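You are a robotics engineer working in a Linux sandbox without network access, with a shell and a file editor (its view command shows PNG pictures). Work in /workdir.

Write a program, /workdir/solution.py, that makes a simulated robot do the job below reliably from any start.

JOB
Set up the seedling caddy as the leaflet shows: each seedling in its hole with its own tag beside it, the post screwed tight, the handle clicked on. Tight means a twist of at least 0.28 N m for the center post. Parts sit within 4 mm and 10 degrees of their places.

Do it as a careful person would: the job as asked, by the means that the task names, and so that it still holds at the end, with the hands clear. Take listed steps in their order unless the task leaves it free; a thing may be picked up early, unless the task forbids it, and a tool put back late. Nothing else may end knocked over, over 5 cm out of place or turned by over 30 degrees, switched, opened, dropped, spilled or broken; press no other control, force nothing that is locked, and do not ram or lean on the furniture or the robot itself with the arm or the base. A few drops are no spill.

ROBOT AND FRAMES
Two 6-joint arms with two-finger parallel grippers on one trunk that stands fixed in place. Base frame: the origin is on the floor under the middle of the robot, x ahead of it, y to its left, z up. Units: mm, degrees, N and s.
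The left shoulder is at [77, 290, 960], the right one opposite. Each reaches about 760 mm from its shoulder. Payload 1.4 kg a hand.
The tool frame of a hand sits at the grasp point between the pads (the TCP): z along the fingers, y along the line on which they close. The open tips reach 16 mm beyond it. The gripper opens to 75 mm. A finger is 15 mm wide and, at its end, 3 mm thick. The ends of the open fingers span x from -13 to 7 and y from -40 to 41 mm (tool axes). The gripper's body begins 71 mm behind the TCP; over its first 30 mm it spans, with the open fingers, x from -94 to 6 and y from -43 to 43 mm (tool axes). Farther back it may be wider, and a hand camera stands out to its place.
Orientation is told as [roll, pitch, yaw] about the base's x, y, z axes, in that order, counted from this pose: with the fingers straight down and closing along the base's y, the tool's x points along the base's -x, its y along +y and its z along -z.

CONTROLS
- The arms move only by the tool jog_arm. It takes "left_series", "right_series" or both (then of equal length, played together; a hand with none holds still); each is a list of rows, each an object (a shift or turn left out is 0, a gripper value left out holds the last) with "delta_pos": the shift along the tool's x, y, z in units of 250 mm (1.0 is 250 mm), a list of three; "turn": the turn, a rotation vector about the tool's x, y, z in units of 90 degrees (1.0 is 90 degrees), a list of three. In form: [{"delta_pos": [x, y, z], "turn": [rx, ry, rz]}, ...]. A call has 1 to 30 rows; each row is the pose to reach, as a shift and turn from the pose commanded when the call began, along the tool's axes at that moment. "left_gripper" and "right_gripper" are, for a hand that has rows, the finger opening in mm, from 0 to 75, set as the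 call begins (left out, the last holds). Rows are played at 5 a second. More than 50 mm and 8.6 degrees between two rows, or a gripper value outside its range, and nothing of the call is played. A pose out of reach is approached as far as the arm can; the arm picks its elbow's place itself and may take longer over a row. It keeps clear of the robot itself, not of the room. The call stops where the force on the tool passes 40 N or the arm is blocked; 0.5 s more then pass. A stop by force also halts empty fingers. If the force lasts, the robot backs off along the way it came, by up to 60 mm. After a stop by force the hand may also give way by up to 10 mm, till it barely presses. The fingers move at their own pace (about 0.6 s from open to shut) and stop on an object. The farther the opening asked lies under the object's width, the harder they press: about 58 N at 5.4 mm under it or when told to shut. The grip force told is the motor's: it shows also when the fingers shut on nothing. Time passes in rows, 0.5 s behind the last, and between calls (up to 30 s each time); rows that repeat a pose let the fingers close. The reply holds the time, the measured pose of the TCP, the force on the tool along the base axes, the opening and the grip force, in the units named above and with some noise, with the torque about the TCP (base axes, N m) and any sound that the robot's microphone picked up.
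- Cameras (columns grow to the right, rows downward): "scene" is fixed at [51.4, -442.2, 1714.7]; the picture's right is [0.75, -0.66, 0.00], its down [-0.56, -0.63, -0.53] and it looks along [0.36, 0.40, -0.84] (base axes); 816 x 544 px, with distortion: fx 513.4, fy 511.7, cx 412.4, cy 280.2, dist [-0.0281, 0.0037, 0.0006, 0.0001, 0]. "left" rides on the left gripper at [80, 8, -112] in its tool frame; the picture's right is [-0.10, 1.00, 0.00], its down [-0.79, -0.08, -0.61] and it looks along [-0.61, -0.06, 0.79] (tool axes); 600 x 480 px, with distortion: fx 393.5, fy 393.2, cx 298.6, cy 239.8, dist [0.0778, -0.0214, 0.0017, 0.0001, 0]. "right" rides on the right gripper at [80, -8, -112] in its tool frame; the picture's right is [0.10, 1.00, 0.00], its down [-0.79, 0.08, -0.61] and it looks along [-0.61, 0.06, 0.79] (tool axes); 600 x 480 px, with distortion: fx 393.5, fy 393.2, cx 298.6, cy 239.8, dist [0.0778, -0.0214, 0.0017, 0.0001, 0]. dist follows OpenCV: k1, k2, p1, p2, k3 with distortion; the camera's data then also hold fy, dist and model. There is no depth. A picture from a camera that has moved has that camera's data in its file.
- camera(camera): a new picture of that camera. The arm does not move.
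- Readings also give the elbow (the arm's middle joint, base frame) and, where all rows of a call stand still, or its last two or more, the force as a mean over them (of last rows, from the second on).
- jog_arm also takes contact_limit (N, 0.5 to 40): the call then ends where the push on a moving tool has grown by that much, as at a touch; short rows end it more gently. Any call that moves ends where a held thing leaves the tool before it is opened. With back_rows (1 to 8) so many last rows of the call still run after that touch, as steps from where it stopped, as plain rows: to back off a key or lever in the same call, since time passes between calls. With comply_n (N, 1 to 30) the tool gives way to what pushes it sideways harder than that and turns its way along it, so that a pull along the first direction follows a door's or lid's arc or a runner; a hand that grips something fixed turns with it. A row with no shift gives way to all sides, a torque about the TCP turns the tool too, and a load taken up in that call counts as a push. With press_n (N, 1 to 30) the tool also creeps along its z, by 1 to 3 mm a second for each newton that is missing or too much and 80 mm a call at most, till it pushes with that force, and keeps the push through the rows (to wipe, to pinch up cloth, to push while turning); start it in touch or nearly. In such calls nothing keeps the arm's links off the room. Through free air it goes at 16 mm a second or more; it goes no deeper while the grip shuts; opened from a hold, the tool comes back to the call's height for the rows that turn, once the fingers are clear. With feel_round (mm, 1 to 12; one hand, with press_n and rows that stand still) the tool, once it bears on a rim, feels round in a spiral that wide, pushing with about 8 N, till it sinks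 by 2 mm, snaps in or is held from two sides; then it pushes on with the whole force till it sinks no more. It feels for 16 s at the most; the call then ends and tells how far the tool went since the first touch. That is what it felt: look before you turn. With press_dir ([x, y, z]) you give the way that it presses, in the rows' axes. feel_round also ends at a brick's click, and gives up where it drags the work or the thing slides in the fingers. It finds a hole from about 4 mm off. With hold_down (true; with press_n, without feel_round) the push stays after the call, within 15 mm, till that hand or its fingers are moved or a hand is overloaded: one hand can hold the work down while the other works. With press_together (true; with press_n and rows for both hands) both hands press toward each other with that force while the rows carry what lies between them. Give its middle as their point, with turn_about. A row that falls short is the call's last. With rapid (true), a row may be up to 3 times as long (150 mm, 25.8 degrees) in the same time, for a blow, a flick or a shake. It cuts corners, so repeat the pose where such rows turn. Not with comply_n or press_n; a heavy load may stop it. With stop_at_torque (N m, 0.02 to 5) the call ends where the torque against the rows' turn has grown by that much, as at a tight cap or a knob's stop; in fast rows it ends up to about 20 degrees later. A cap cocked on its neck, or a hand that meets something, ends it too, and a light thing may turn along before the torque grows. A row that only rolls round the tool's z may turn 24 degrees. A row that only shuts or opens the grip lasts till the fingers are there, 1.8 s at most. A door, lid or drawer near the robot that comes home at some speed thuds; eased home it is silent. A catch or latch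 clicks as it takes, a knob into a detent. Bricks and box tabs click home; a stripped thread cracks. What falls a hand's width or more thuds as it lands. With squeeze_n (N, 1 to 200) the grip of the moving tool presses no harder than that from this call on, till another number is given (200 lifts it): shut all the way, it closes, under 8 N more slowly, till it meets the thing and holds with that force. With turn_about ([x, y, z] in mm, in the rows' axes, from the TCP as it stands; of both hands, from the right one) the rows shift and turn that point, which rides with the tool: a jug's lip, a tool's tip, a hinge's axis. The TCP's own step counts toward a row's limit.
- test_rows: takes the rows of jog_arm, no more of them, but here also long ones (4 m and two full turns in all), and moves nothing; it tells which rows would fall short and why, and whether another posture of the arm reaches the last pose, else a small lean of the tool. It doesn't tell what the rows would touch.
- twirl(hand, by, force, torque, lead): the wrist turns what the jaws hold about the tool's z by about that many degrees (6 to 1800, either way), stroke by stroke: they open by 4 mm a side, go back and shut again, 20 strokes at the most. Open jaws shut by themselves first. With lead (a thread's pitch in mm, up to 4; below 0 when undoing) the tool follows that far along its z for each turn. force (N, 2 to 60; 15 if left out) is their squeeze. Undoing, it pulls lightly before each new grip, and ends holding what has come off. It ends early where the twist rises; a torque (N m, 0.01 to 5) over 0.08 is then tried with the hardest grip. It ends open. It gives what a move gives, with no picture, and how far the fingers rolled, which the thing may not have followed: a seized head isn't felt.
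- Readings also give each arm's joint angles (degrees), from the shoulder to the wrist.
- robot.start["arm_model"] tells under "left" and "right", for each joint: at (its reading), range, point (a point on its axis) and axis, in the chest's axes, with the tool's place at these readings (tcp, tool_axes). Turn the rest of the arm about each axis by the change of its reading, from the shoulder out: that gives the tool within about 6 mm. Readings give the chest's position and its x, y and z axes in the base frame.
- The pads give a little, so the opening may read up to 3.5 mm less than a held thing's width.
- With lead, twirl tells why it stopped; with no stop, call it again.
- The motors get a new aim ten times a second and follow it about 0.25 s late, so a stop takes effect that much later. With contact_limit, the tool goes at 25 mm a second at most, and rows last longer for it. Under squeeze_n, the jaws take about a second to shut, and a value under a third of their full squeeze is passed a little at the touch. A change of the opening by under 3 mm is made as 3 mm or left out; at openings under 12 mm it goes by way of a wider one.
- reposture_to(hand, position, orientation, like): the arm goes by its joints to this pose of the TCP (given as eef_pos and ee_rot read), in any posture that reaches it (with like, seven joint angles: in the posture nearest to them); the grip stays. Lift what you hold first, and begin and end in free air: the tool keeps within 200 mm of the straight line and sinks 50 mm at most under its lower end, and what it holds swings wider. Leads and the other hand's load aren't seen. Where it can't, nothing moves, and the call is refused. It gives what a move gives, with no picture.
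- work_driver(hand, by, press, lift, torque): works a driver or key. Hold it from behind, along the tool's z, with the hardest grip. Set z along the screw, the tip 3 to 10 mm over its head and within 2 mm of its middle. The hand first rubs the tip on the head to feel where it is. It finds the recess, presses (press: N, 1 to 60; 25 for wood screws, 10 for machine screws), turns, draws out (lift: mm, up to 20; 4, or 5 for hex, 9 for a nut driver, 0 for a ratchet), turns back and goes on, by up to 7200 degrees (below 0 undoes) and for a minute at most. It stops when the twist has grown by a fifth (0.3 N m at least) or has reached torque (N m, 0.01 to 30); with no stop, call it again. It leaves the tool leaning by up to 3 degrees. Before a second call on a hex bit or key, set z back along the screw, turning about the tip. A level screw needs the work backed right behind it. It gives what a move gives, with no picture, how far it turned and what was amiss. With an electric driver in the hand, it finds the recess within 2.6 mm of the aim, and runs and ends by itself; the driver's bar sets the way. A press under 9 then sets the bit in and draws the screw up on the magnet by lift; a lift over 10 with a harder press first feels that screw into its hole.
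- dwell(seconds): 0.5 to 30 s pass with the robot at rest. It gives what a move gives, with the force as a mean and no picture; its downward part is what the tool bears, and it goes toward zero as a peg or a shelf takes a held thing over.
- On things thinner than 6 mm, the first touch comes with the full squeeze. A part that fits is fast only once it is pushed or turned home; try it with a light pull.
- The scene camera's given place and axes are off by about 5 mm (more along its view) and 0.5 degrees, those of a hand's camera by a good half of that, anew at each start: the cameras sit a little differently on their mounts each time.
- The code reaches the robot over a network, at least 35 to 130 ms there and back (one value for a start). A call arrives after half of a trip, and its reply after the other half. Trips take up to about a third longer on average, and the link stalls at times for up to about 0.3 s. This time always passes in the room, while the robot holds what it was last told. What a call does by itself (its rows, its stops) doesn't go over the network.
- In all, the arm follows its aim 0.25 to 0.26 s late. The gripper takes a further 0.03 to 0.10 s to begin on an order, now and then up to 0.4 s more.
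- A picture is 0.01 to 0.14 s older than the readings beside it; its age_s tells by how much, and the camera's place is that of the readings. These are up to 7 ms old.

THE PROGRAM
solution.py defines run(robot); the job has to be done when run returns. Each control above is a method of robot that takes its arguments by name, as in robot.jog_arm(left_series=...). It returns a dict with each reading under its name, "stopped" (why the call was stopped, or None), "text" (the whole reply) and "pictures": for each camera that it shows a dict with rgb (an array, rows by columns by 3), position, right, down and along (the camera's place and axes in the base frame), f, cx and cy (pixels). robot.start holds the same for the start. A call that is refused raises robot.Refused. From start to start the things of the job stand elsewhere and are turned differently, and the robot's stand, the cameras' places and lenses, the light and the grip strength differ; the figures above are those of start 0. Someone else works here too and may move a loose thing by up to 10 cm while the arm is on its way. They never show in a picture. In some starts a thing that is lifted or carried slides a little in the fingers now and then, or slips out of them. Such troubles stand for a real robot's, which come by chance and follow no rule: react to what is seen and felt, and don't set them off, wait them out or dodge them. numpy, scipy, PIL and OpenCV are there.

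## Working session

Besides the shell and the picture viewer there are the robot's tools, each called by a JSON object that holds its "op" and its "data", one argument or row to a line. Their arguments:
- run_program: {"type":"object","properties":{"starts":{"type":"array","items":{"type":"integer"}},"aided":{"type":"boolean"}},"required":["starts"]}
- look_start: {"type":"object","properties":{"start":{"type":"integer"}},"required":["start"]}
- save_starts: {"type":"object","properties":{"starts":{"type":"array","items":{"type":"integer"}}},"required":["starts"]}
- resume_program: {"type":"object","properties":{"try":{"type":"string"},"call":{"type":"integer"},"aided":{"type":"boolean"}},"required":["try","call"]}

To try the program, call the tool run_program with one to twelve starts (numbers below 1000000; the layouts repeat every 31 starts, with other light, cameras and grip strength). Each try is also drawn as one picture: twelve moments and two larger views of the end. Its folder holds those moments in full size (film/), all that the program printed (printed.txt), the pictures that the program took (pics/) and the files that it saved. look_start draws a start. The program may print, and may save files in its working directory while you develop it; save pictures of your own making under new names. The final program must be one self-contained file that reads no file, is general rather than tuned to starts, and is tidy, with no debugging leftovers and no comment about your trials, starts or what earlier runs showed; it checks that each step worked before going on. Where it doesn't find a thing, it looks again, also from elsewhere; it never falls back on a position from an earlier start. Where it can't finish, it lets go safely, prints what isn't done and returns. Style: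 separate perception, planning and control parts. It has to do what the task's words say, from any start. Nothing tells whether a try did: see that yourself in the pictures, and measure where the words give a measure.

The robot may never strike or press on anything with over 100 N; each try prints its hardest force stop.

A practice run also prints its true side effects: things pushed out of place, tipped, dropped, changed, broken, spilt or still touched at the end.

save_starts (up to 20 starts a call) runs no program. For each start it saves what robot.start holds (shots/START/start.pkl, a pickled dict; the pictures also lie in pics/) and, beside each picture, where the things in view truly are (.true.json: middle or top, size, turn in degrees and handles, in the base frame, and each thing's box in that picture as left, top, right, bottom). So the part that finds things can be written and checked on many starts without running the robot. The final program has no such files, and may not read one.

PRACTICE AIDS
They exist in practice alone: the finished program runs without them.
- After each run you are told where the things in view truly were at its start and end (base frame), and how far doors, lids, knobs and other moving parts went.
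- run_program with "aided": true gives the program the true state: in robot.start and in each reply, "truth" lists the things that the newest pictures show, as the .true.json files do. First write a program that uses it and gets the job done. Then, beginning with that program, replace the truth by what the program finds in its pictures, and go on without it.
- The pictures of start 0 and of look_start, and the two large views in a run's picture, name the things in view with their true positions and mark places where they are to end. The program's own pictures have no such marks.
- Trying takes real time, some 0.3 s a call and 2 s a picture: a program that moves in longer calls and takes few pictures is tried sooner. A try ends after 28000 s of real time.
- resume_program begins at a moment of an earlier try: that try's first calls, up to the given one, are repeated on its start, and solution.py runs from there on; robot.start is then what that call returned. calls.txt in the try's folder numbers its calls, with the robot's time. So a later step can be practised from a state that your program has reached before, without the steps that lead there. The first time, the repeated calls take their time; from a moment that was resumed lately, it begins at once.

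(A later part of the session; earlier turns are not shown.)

```bash
cd /workdir; cat > dev/leaf.py <<'E'
import numpy as np, pickle, json, cv2
from PIL import Image
def proj(p,X):
    R=np.array([p['right'],p['down'],p['along']]);Y=(X-p['position'])@R.T
    x=Y[...,0]/Y[...,2];y=Y[...,1]/Y[...,2];k1,k2,p1,p2,k3=p['dist'];r=x*x+y*y
    g=1+k1*r+k2*r*r
    return np.stack([(x*g+2*p1*x*y+p2*(r+2*x*x))*p['f']+p['cx'],(y*g+p1*(r+2*y*y)+2*p2*x*y)*p['fy']+p['cy']],-1)
tiles=[]
for s in range(32):
    d=pickle.load(open(f'shots/{s}/start.pkl','rb'));p=d['pictures']['scene']
    T=json.load(open(f'shots/{s}/pics/000_scene.true.json'))['things']
    b=[t for t in T if t['name']=='caddy board']
    c=np.array(b[0]['centre']) if b else np.array([t for t in T if 'tray' in t['name']][0]['centre'])-[20,0,0]
    u,v=np.meshgrid(np.arange(-230,230,1.2),np.arange(330,-30,-1.2))
    X=np.stack([c[0]+200+v*np.sin(np.radians(30)),c[1]-u,740+v*np.cos(np.radians(30))],-1)
    m=proj(p,X).astype(np.float32)
    tiles.append(cv2.remap(p['rgb'],m[...,0],m[...,1],cv2.INTER_CUBIC))
M=np.vstack([np.hstack(tiles[i*4:i*4+4]) for i in range(4)])
Image.fromarray(M).save('v/m.png')
E
python3 dev/leaf.py
```

```text
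(no output)
```

View /workdir/v/m.png

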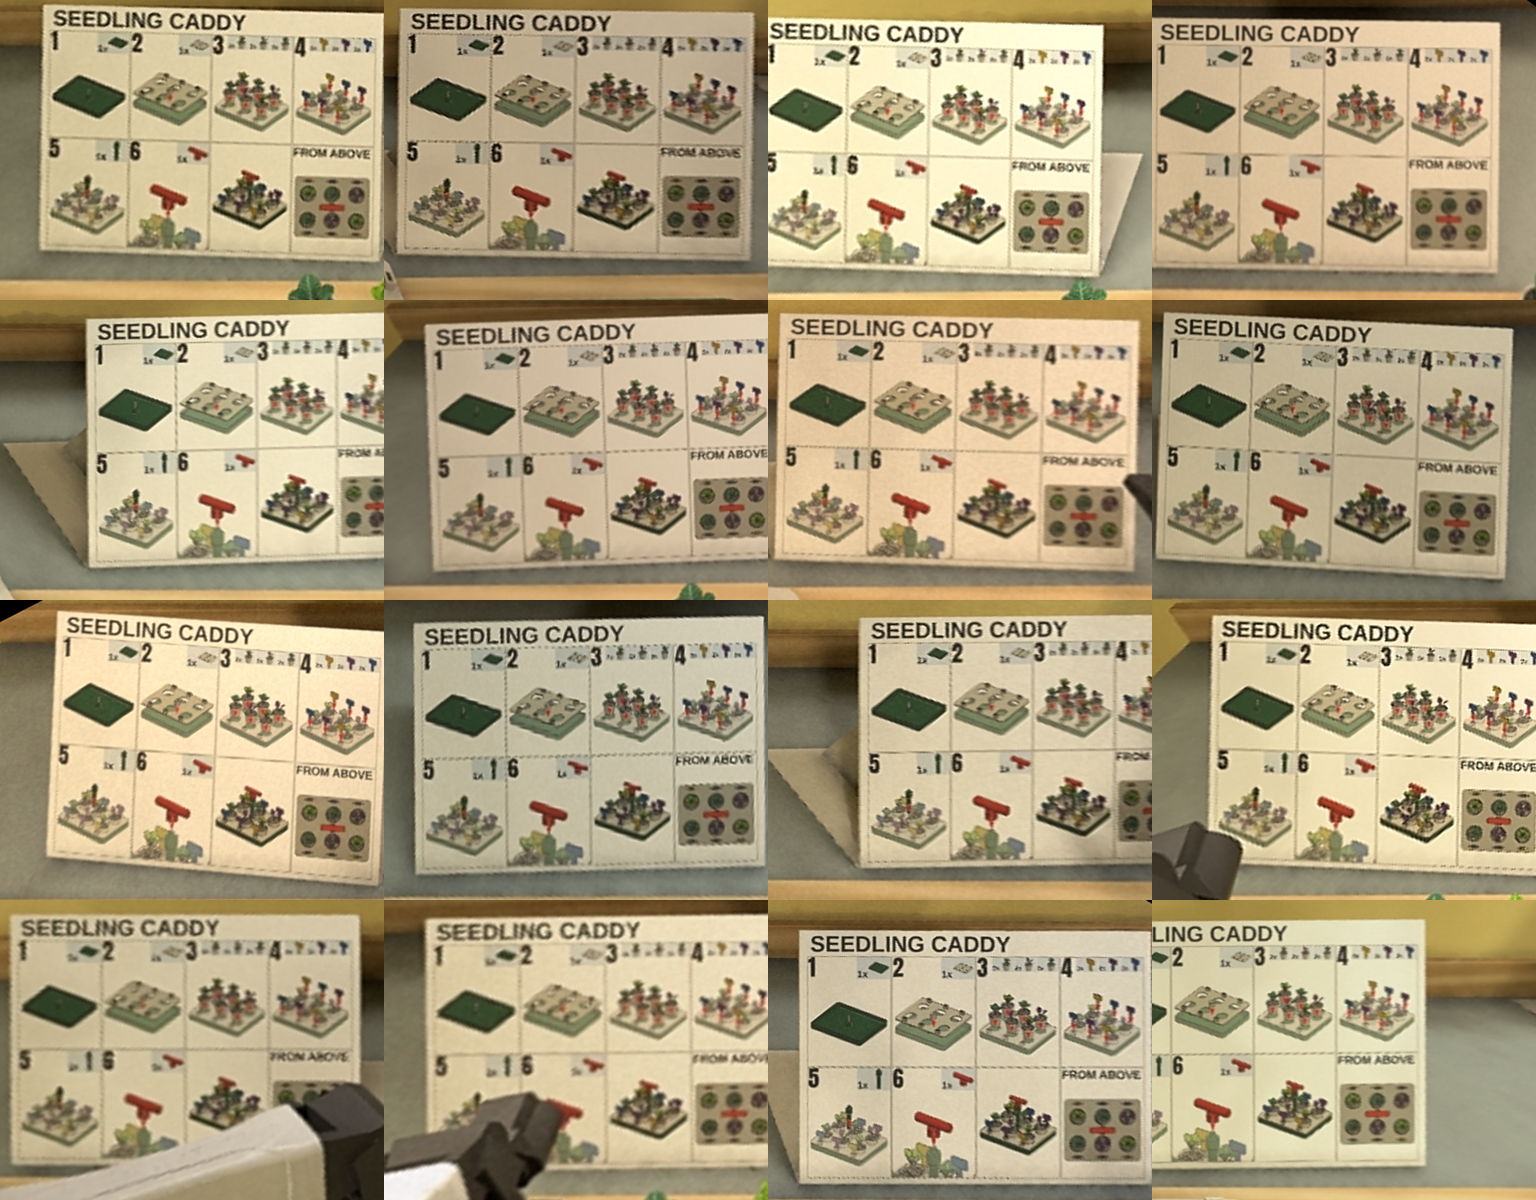

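```bash
cd /workdir; cat > dev/base.py <<'E'
import numpy as np, pickle, json, cv2, os, time
from scipy.spatial.transform import Rotation as Ro
np.set_printoptions(precision=2,suppress=True,linewidth=170)
R0=np.diag([-1.,1,-1])
def Rx(a): a=np.radians(a);c,s=np.cos(a),np.sin(a);return np.array([[1,0,0],[0,c,-s],[0,s,c]])
def Ry(a): a=np.radians(a);c,s=np.cos(a),np.sin(a);return np.array([[c,0,s],[0,1,0],[-s,0,c]])
def Rz(a): a=np.radians(a);c,s=np.cos(a),np.sin(a);return np.array([[c,-s,0],[s,c,0],[0,0,1]])
def pose(R=None,p=(0,0,0)):
    T=np.eye(4)
    if R is not None: T[:3,:3]=R
    T[:3,3]=p;return T
def inv(T):
    R=T[:3,:3].T;return pose(R,-R@T[:3,3])
def ap(T,X): return np.asarray(X)@T[:3,:3].T+T[:3,3]
def rv(R): return np.degrees(Ro.from_matrix(R).as_rotvec())
def Rv(v): return Ro.from_rotvec(np.radians(v)).as_matrix()
def read_pose(r,h): return pose(Ro.from_euler('xyz',r[h+'_ee_rot'],degrees=True).as_matrix()@R0,r[h+'_eef_pos'])
def read_q(r,h): return np.array(r[h+'_joint angles'])[[0,1,3,4,5,6]]
def tool(p,az=0,tilt=0,side=0): return pose(Rz(az)@Ry(-tilt)@Rx(side)@R0,p)
SG={'left':1,'right':-1}
LO=np.array([-148,-88,2,-88,2,-118.]);HI=np.array([173,118,175,88,178,118.])
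L2=np.hypot(245,60);A2=np.degrees(np.arctan2(60,245))
def fk(h,q,frames=False):
    s=SG[h]
    T1=pose(Rz(-s*q[0]),(60,300*s,960))
    T2=T1@pose(Ry(q[1]),(20,0,0))
    T3=T2@pose(Ry(q[2]-90),(0,0,264))
    T4=T3@pose(Ry(q[3]-90),(245,0,60))
    T5=T4@pose(Rx(s*(q[4]-90)),(0,0,-74))
    T6=T5@pose(Rz(s*q[5]))
    T=T6@pose(R0,(-44,0,-166.3))
    return (T1,T2,T3,T4,T5,T6,T) if frames else T
def ik(h,T):
    s=SG[h];R=T[:3,:3]
    C=T[:3,3]-166.3*R[:,2]-44*R[:,0]-np.array([60,300*s,960])
    a=np.degrees(np.arctan2(C[1],C[0]))
    M=Rz(-a)@R@R0
    b=np.degrees(np.arcsin(np.clip(-M[1,2],-1,1)))
    p=np.degrees(np.arctan2(M[0,2],M[2,2]))
    c=np.degrees(np.arctan2(M[1,0],M[1,1]))
    r=np.hypot(C[0],C[1])-20+74*np.sin(np.radians(p));z=C[2]+74*np.cos(np.radians(p))
    d=np.hypot(r,z)
    if d>264+L2-.01 or d<60: return None
    e=np.degrees(np.arccos((d*d-264**2-L2**2)/(2*264*L2)))
    q2=np.degrees(np.arctan2(r,z))-np.degrees(np.arccos((d*d+264**2-L2**2)/(2*264*d)))
    q3=e+A2
    return np.array([-s*a,q2,q3,p+180-q2-q3,90+s*b,s*c])
def margin(q): return -99 if q is None else float(min((q-LO).min(),(HI-q).min(),q[2]-A2-10))
def camT(p):
    R=np.array([p['right'],p['down'],p['along']]).T;u,_,v=np.linalg.svd(R)
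    return pose(u@v,p['position'])
def projc(p,Y):
    x=Y[...,0]/Y[...,2];y=Y[...,1]/Y[...,2];k1,k2,p1,p2,k3=p['dist'];r=x*x+y*y
    g=1+k1*r+k2*r*r
    return np.stack([(x*g+2*p1*x*y+p2*(r+2*x*x))*p['f']+p['cx'],(y*g+p1*(r+2*y*y)+2*p2*x*y)*p['fy']+p['cy']],-1)
def proj(p,X,T=None): return projc(p,ap(inv(camT(p) if T is None else T),X))
def rays(p,uv):
    K=np.array([[p['f'],0,p['cx']],[0,p['fy'],p['cy']],[0,0,1]])
    n=cv2.undistortPoints(np.asarray(uv,float).reshape(-1,1,2),K,np.array(p['dist'],float))[:,0]
    return np.c_[n,np.ones(len(n))]
class Bot:
    def __init__(s,robot):
        s.r=robot;s.last=robot.start;s.cmd={h:read_pose(s.last,h) for h in SG};s.log=[]
    def go(s,h,T,**k):
        q0=ik(h,s.cmd[h]);q1=ik(h,T)
        if margin(q1)<0: print('unreachable',h,T[:3,3],q1);return False
        n=1
        while True:
            P=[fk(h,q0+(q1-q0)*i/n) for i in range(n+1)]
            if all(np.linalg.norm(a[:3,3]-b[:3,3])<45 and np.linalg.norm(rv(a[:3,:3].T@b[:3,:3]))<8 for a,b in zip(P,P[1:])):break
            n+=1
        s.rows(h,P[1:]+[P[-1]],**k);return True
    def rows(s,h,P,grip=None,**k):
        for i in range(0,len(P),30):
            rows=[]
            for T in P[i:i+30]:
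                D=inv(s.cmd[h])@T;rows.append({'delta_pos':(D[:3,3]/250).tolist(),'turn':(rv(D[:3,:3])/90).tolist()})
            a={h+'_series':rows}
            if grip is not None:a[h+'_gripper']=grip
            s.last=s.r.jog_arm(**a,**k);s.cmd[h]=T
            if s.last['stopped']:
                print('STOP',s.last['stopped']);s.cmd[h]=read_pose(s.last,h);break
        return s.last
    def shot(s,c,name=''):
        r=s.r.camera(camera=c)
        e=dict(name=name,cam=c,pic=r['pictures'][c],truth=r.get('truth'),read={k:v for k,v in s.last.items() if k not in('pictures','truth','text')},cmd=dict(s.cmd))
        s.log.append(e);return e
    def save(s): pickle.dump(s.log,open('log.pkl','wb'))
E
cat > dev/t.py <<'E'
from base import *
for s in range(5):
    d=pickle.load(open(f'../shots/{s}/start.pkl','rb'))
    for h in SG:
        q=read_q(d,h);T=read_pose(d,h)
        print(q,ik(h,T)-q,fk(h,q)[:3,3]-T[:3,3], (inv(T)@camT(d['pictures'][h]))[:3].ravel())
for i in range(5):
    q=np.random.uniform([-60,0,30,-80,20,-110],[60,70,120,80,160,110]);print(ik('left',fk('left',q))-q)
E
cd dev; python3 t.py
```

```text
[30.  13.8 92.2 75.3 89.3 29.6] [-0.02  0.01  0.04 -0.    0.04  0.07] [ 0.01 -0.24  0.23] [  -0.1    -0.79   -0.61   80.69    1.     -0.08   -0.06    8.09    0.     -0.61    0.79 -111.61]
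[-35.2   6.2  87.3  86.3  90.4 -35.2] [-0.05  0.09 -0.11  0.07 -0.02  0.04] [-0.02  0.23 -0.06] [   0.1    -0.79   -0.61   79.58    1.      0.08    0.06   -8.12    0.     -0.61    0.79 -111.21]
[30.3 14.  91.6 73.6 90.3 30.1] [-0.03  0.03 -0.05  0.02 -0.07 -0.03] [-0.08  0.1  -0.06] [  -0.1    -0.79   -0.61   80.78    1.     -0.08   -0.06    8.22   -0.     -0.61    0.79 -111.57]
[-35.4   4.9 103.   72.6  91.  -35.2] [ 0.    0.05 -0.07  0.05 -0.02  0.  ] [-0.13  0.02 -0.08] [   0.1    -0.79   -0.61   79.53    1.      0.08    0.06   -8.14    0.     -0.61    0.79 -111.16]
[34.3 21.6 81.5 76.2 90.5 34.2] [-0.02 -0.09  0.06 -0.07 -0.08  0.07] [ 0.02  0.15 -0.27] [  -0.1    -0.79   -0.61   79.96    1.     -0.08   -0.06    8.41   -0.     -0.61    0.79 -111.58]
[-35.2   6.1  87.3  86.5  90.7 -34.9] [ 0.06 -0.02 -0.02 -0.01  0.05 -0.04] [-0.2   0.   -0.17] [   0.1    -0.79   -0.61   80.26    1.      0.08    0.06   -8.44    0.     -0.61    0.79 -111.19]
[42.9 14.3 91.2 73.8 90.5 42.6] [ 0.06 -0.03  0.06 -0.06  0.04  0.05] [0.15 0.16 0.13] [  -0.1    -0.79   -0.61   80.      1.     -0.08   -0.06    8.58   -0.     -0.61    0.79 -111.79]
[-42.5   4.7 103.   72.   90.3 -42.3] [ 0.01  0.03  0.08 -0.08 -0.    0.01] [-0.03 -0.07  0.47] [   0.1    -0.79   -0.61   79.87    1.      0.08    0.06   -8.56   -0.     -0.61    0.79 -111.44]
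[41.7 12.2 84.4 82.6 90.1 41.4] [-0.01 -0.02 -0.01  0.05 -0.08 -0.01] [ 0.25  0.01 -0.21] [  -0.1    -0.79   -0.61   79.29    1.     -0.08   -0.06    8.11   -0.     -0.61    0.79 -111.61]
[-35.6   4.8 102.7  72.7  90.2 -35.3] [-0.05  0.05  0.02  0.05  0.03 -0.05] [0.47 0.12 0.24] [   0.1    -0.79   -0.61   80.64    1.      0.08    0.06   -7.82    0.     -0.61    0.79 -111.24]
[ 0.  0. -0.  0.  0.  0.]
[ 0.  0.  0. -0.  0.  0.]
[ 0.  0.  0. -0.  0.  0.]
[-0.  0. -0.  0. -0. -0.]
[-0. -0.  0. -0. -0. -0.]
```

```bash
cd /workdir; cat > dev/ex1.py <<'E'
CAM={'left':pose(np.array([[-.0995,-.7894,-.6058],[.995,-.0792,-.0608],[0,-.6088,.7934]]),(80,8,-111.5)),
     'right':pose(np.array([[.0995,-.7894,-.6058],[.995,.0792,.0608],[0,-.6088,.7934]]),(80,-8,-111.5))}
HP=np.array([[x,y,z] for x in(-13,7) for y in(-41,41) for z in(16,)]+[[x,y,z] for x in(-100,10) for y in(-60,60) for z in(-71,-140)]+[[x,y,z] for x in(55,110) for y in(-30,30) for z in(-85,-140)])
def view(h,target,dist,az,tilt,row=150,zmin=790):
    R=tool((0,0,0),az,tilt)
    C=R@CAM[h];d=C[:3,:3]@np.array([0,(row-240)/393,1]);d/=np.linalg.norm(d)
    while True:
        T=R.copy();T[:3,3]=np.array(target)-d*dist-C[:3,3]
        if ap(T,HP)[:,2].min()>zmin: return T
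        dist+=5
def run(robot):
    b=Bot(robot)
    tr=robot.start['truth']
    def at(n): return [np.array(t['centre']) for t in tr if t['name']==n]
    def visit(h,name,target,dist,az,tilt,zmin,row=150):
        T=view(h,target,dist,az,tilt,row,zmin)
        if margin(ik(h,T))<2: print('skip',name,az,tilt,ik(h,T));return
        U=b.cmd[h].copy()
        if U[2,3]<890: U[2,3]=890; b.go(h,U)
        U=T.copy()
        if U[2,3]<890: U[2,3]=890; b.go(h,U)
        b.go(h,T);b.last=robot.dwell(seconds=.5);b.shot(h,name);print(len(b.log)-1,name,az,tilt,read_pose(b.last,h)[:3,3]-T[:3,3])
    tray=np.array([414,80,770])
    for az,tilt,d,row in [(0,0,330,200),(0,-20,300,150),(-60,0,300,200),(-30,0,180,220),(-30,25,180,220),(-90,25,300,220)]:
        visit('left','tray',tray,d,az,tilt,840,row)
    pl=at('cup plate')[0]
    for az,tilt,d,row in [(0,0,330,200),(0,-25,280,150),(50,0,300,200),(0,0,180,220),(20,35,200,220),(-50,0,250,200)]:
        visit('left','plate',pl,d,az,tilt,800,row)
    visit('left','slot',pl+[-100,-40,0],150,20,0,795,220)
    po=at('center post')[0];ha=at('carry handle')[0]
    for az,tilt in [(0,0),(60,0),(100,0),(-60,0),(120,20),(-30,20)]:
        visit('left','post',po,160,az,tilt,790,200)
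    for az,tilt in [(0,0),(60,0),(120,0),(-60,0),(120,20),(-30,20)]:
        visit('left','handle',ha,160,az,tilt,790,200)
    b.go('left',tool((300,300,950),0,0))
    for az,tilt,d in [(0,0,170),(0,20,170),(90,0,170),(45,-10,250)]:
        visit('right','tags',(284,-195,780),d,az,tilt,825,200)
    for az,tilt,d in [(0,0,200),(0,30,220),(60,10,200),(0,-20,260)]:
        visit('right','cups',(400,-200,790),d,az,tilt,860,200)
    visit('right','leaflet',(700,-20,830),200,10,25,880,200)
    b.go('right',tool((300,-120,950),90,45));b.go('left',tool((330,200,1000),0,0))
    b.shot('right','hand')
    b.go('left',tool((330,200,1000),-90,0),grip=30);b.shot('right','hand')
    b.go('left',tool((330,200,1000),70,0),grip=0);b.shot('right','hand');b.shot('left','self');b.shot('scene')
    b.save()
E
cat dev/base.py dev/ex1.py > solution.py
```

```text
(no output)
```

{"op": "run_program", "data": {
  "starts": [4],
  "aided": true
}}

```text
start 4: the program ran to its end; ended at 176 s after 145 calls; force stops 0; side effects: none; picture: runs/005_start4/film.png
truly, at the start (base frame, mm): cup plate middle [488.0, 419.0, 764.0], turned 6.0 degrees; collard seedling middle [499.0, -111.0, 794.0], turned -100.0 degrees; collard tag middle [309.0, -280.0, 778.0], turned -90.0 degrees; kohlrabi seedling middle [382.0, -105.0, 794.0], turned -21.0 degrees; kohlrabi tag middle [259.0, -280.0, 778.0], turned -90.0 degrees; mustard seedling middle [499.0, -195.0, 795.0], turned -88.0 degrees; mustard tag middle [259.0, -110.0, 778.0], turned -90.0 degrees; mustard seedling middle [419.0, -290.0, 795.0], turned 4.0 degrees; mustard tag middle [309.0, -195.0, 778.0], turned -90.0 degrees; collard seedling middle [368.0, -200.0, 794.0], turned 48.0 degrees; collard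 tag middle [309.0, -110.0, 778.0], turned -90.0 degrees; kohlrabi seedling middle [532.0, -335.0, 794.0], turned -149.0 degrees; kohlrabi tag middle [259.0, -195.0, 778.0], turned -90.0 degrees; center post middle [277.0, 354.0, 762.0], turned 149.0 degrees; carry handle middle [255.0, 457.0, 761.0], turned 141.0 degrees; caddy board middle [394.0, 80.0, 754.0], turned -90.0 degrees
truly, at the end (base frame, mm): cup plate middle [488.0, 419.0, 764.0], turned 6.0 degrees; collard tag middle [309.0, -280.0, 778.0], turned -90.0 degrees; kohlrabi seedling middle [382.0, -105.0, 794.0], turned -21.0 degrees; kohlrabi tag middle [259.0, -280.0, 778.0], turned -90.0 degrees; mustard tag middle [259.0, -110.0, 778.0], turned -90.0 degrees; mustard seedling middle [419.0, -290.0, 795.0], turned 4.0 degrees; mustard tag middle [309.0, -195.0, 778.0], turned -90.0 degrees; collard seedling middle [368.0, -200.0, 794.0], turned 48.0 degrees; collard tag middle [309.0, -110.0, 778.0], turned -90.0 degrees; kohlrabi seedling middle [532.0, -335.0, 794.0], turned -149.0 degrees; kohlrabi tag middle [259.0, -195.0, 778.0], turned -90.0 degrees; center post middle [277.0, 354.0, 762.0], turned 149.0 degrees; carry handle middle [255.0, 457.0, 761.0], turned 141.0 degrees; green drip tray middle [414.0, 80.0, 780.0], turned -90.0 degrees; caddy board middle [394.0, 80.0, 754.0], turned -90.0 degrees; leaflet middle [703.0, 0.0, 873.0], turned -88.0 degrees
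0 tray 0 0 [-1.61  0.49  6.9 ]
skip tray 0 -20 None
1 tray -60 0 [-2.5   1.31  2.83]
2 tray -30 0 [1.42 0.86 6.32]
3 tray -30 25 [ 1.57 -0.66  4.69]
4 tray -90 25 [0.11 1.57 7.09]
5 plate 0 0 [ 1.69 -1.61  1.5 ]
skip plate 0 -25 None
6 plate 50 0 [-1.4  -0.33  5.73]
7 plate 0 0 [ 2.07 -2.14  6.65]
8 plate 20 35 [2.89 0.78 2.19]
9 plate -50 0 [ 0.26 -0.61  8.38]
10 slot 20 0 [-0.33  2.04  4.07]
11 post 0 0 [ 0.5  -0.61  2.78]
12 post 60 0 [ 1.73 -0.19  5.38]
13 post 100 0 [ 0.98 -0.46  4.78]
14 post -60 0 [2.17 0.98 3.58]
skip post 120 20 [ -0.46  10.47 134.66  45.04 107.31 121.1 ]
15 post -30 20 [2.21 2.28 1.95]
16 handle 0 0 [1.7  1.89 5.38]
17 handle 60 0 [1.63 0.81 3.08]
18 handle 120 0 [1.43 0.12 3.28]
19 handle -60 0 [-0.03  2.38  2.98]
20 handle 120 20 [3.89 1.3  3.35]
21 handle -30 20 [-1.49  2.38  4.35]
22 tags 0 0 [-0.64  2.35  3.77]
23 tags 0 20 [-0.2   0.87  2.33]
24 tags 90 0 [1.65 0.06 3.57]
25 tags 45 -10 [-1.36  1.28  0.31]
26 cups 0 0 [-0.16 -0.37  5.94]
27 cups 0 30 [0.1  0.3  1.72]
28 cups 60 10 [2.68 0.7  6.05]
skip cups 0 -20 [12.57 45.16 63.83 90.57 85.73 11.83]
skip leaflet 10 25 None
```

```bash
cd /workdir; cat > dev/mont.py <<'E'
import sys,pickle,numpy as np,cv2
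from PIL import Image
def mont(ims,cols,out='/workdir/v/m.png',labels=None):
    H=max(i.shape[0] for i in ims);W=max(i.shape[1] for i in ims)
    rows=(len(ims)+cols-1)//cols
    M=np.zeros((rows*H,cols*W,3),np.uint8)
    for k,i in enumerate(ims):
        i=np.ascontiguousarray(i).copy()
        if labels: cv2.putText(i,str(labels[k]),(3,14),0,.5,(0,255,255),1)
        M[k//cols*H:k//cols*H+i.shape[0],k%cols*W:k%cols*W+i.shape[1]]=i
    Image.fromarray(M).save(out)
if __name__=='__main__':
    L=pickle.load(open(sys.argv[1]+'/log.pkl','rb'));I=list(map(int,sys.argv[3:]))
    mont([L[i]['pic']['rgb'] for i in I],3 if len(I)>4 else 2,'/workdir/v/'+sys.argv[2]+'.png',['%d %s'%(i,L[i]['name']) for i in I])
E
python3 dev/mont.py runs/005_start4 a 0 1 2 3 4 5 6 7 8; python3 dev/mont.py runs/005_start4 b 9 10 11 12 13 14 15 16 17;  python3 dev/mont.py runs/005_start4 c 18 19 20 21 22 23 24 25 26; python3 dev/mont.py runs/005_start4 d 27 28 29 30 31 32
```

```text
(no output)
```

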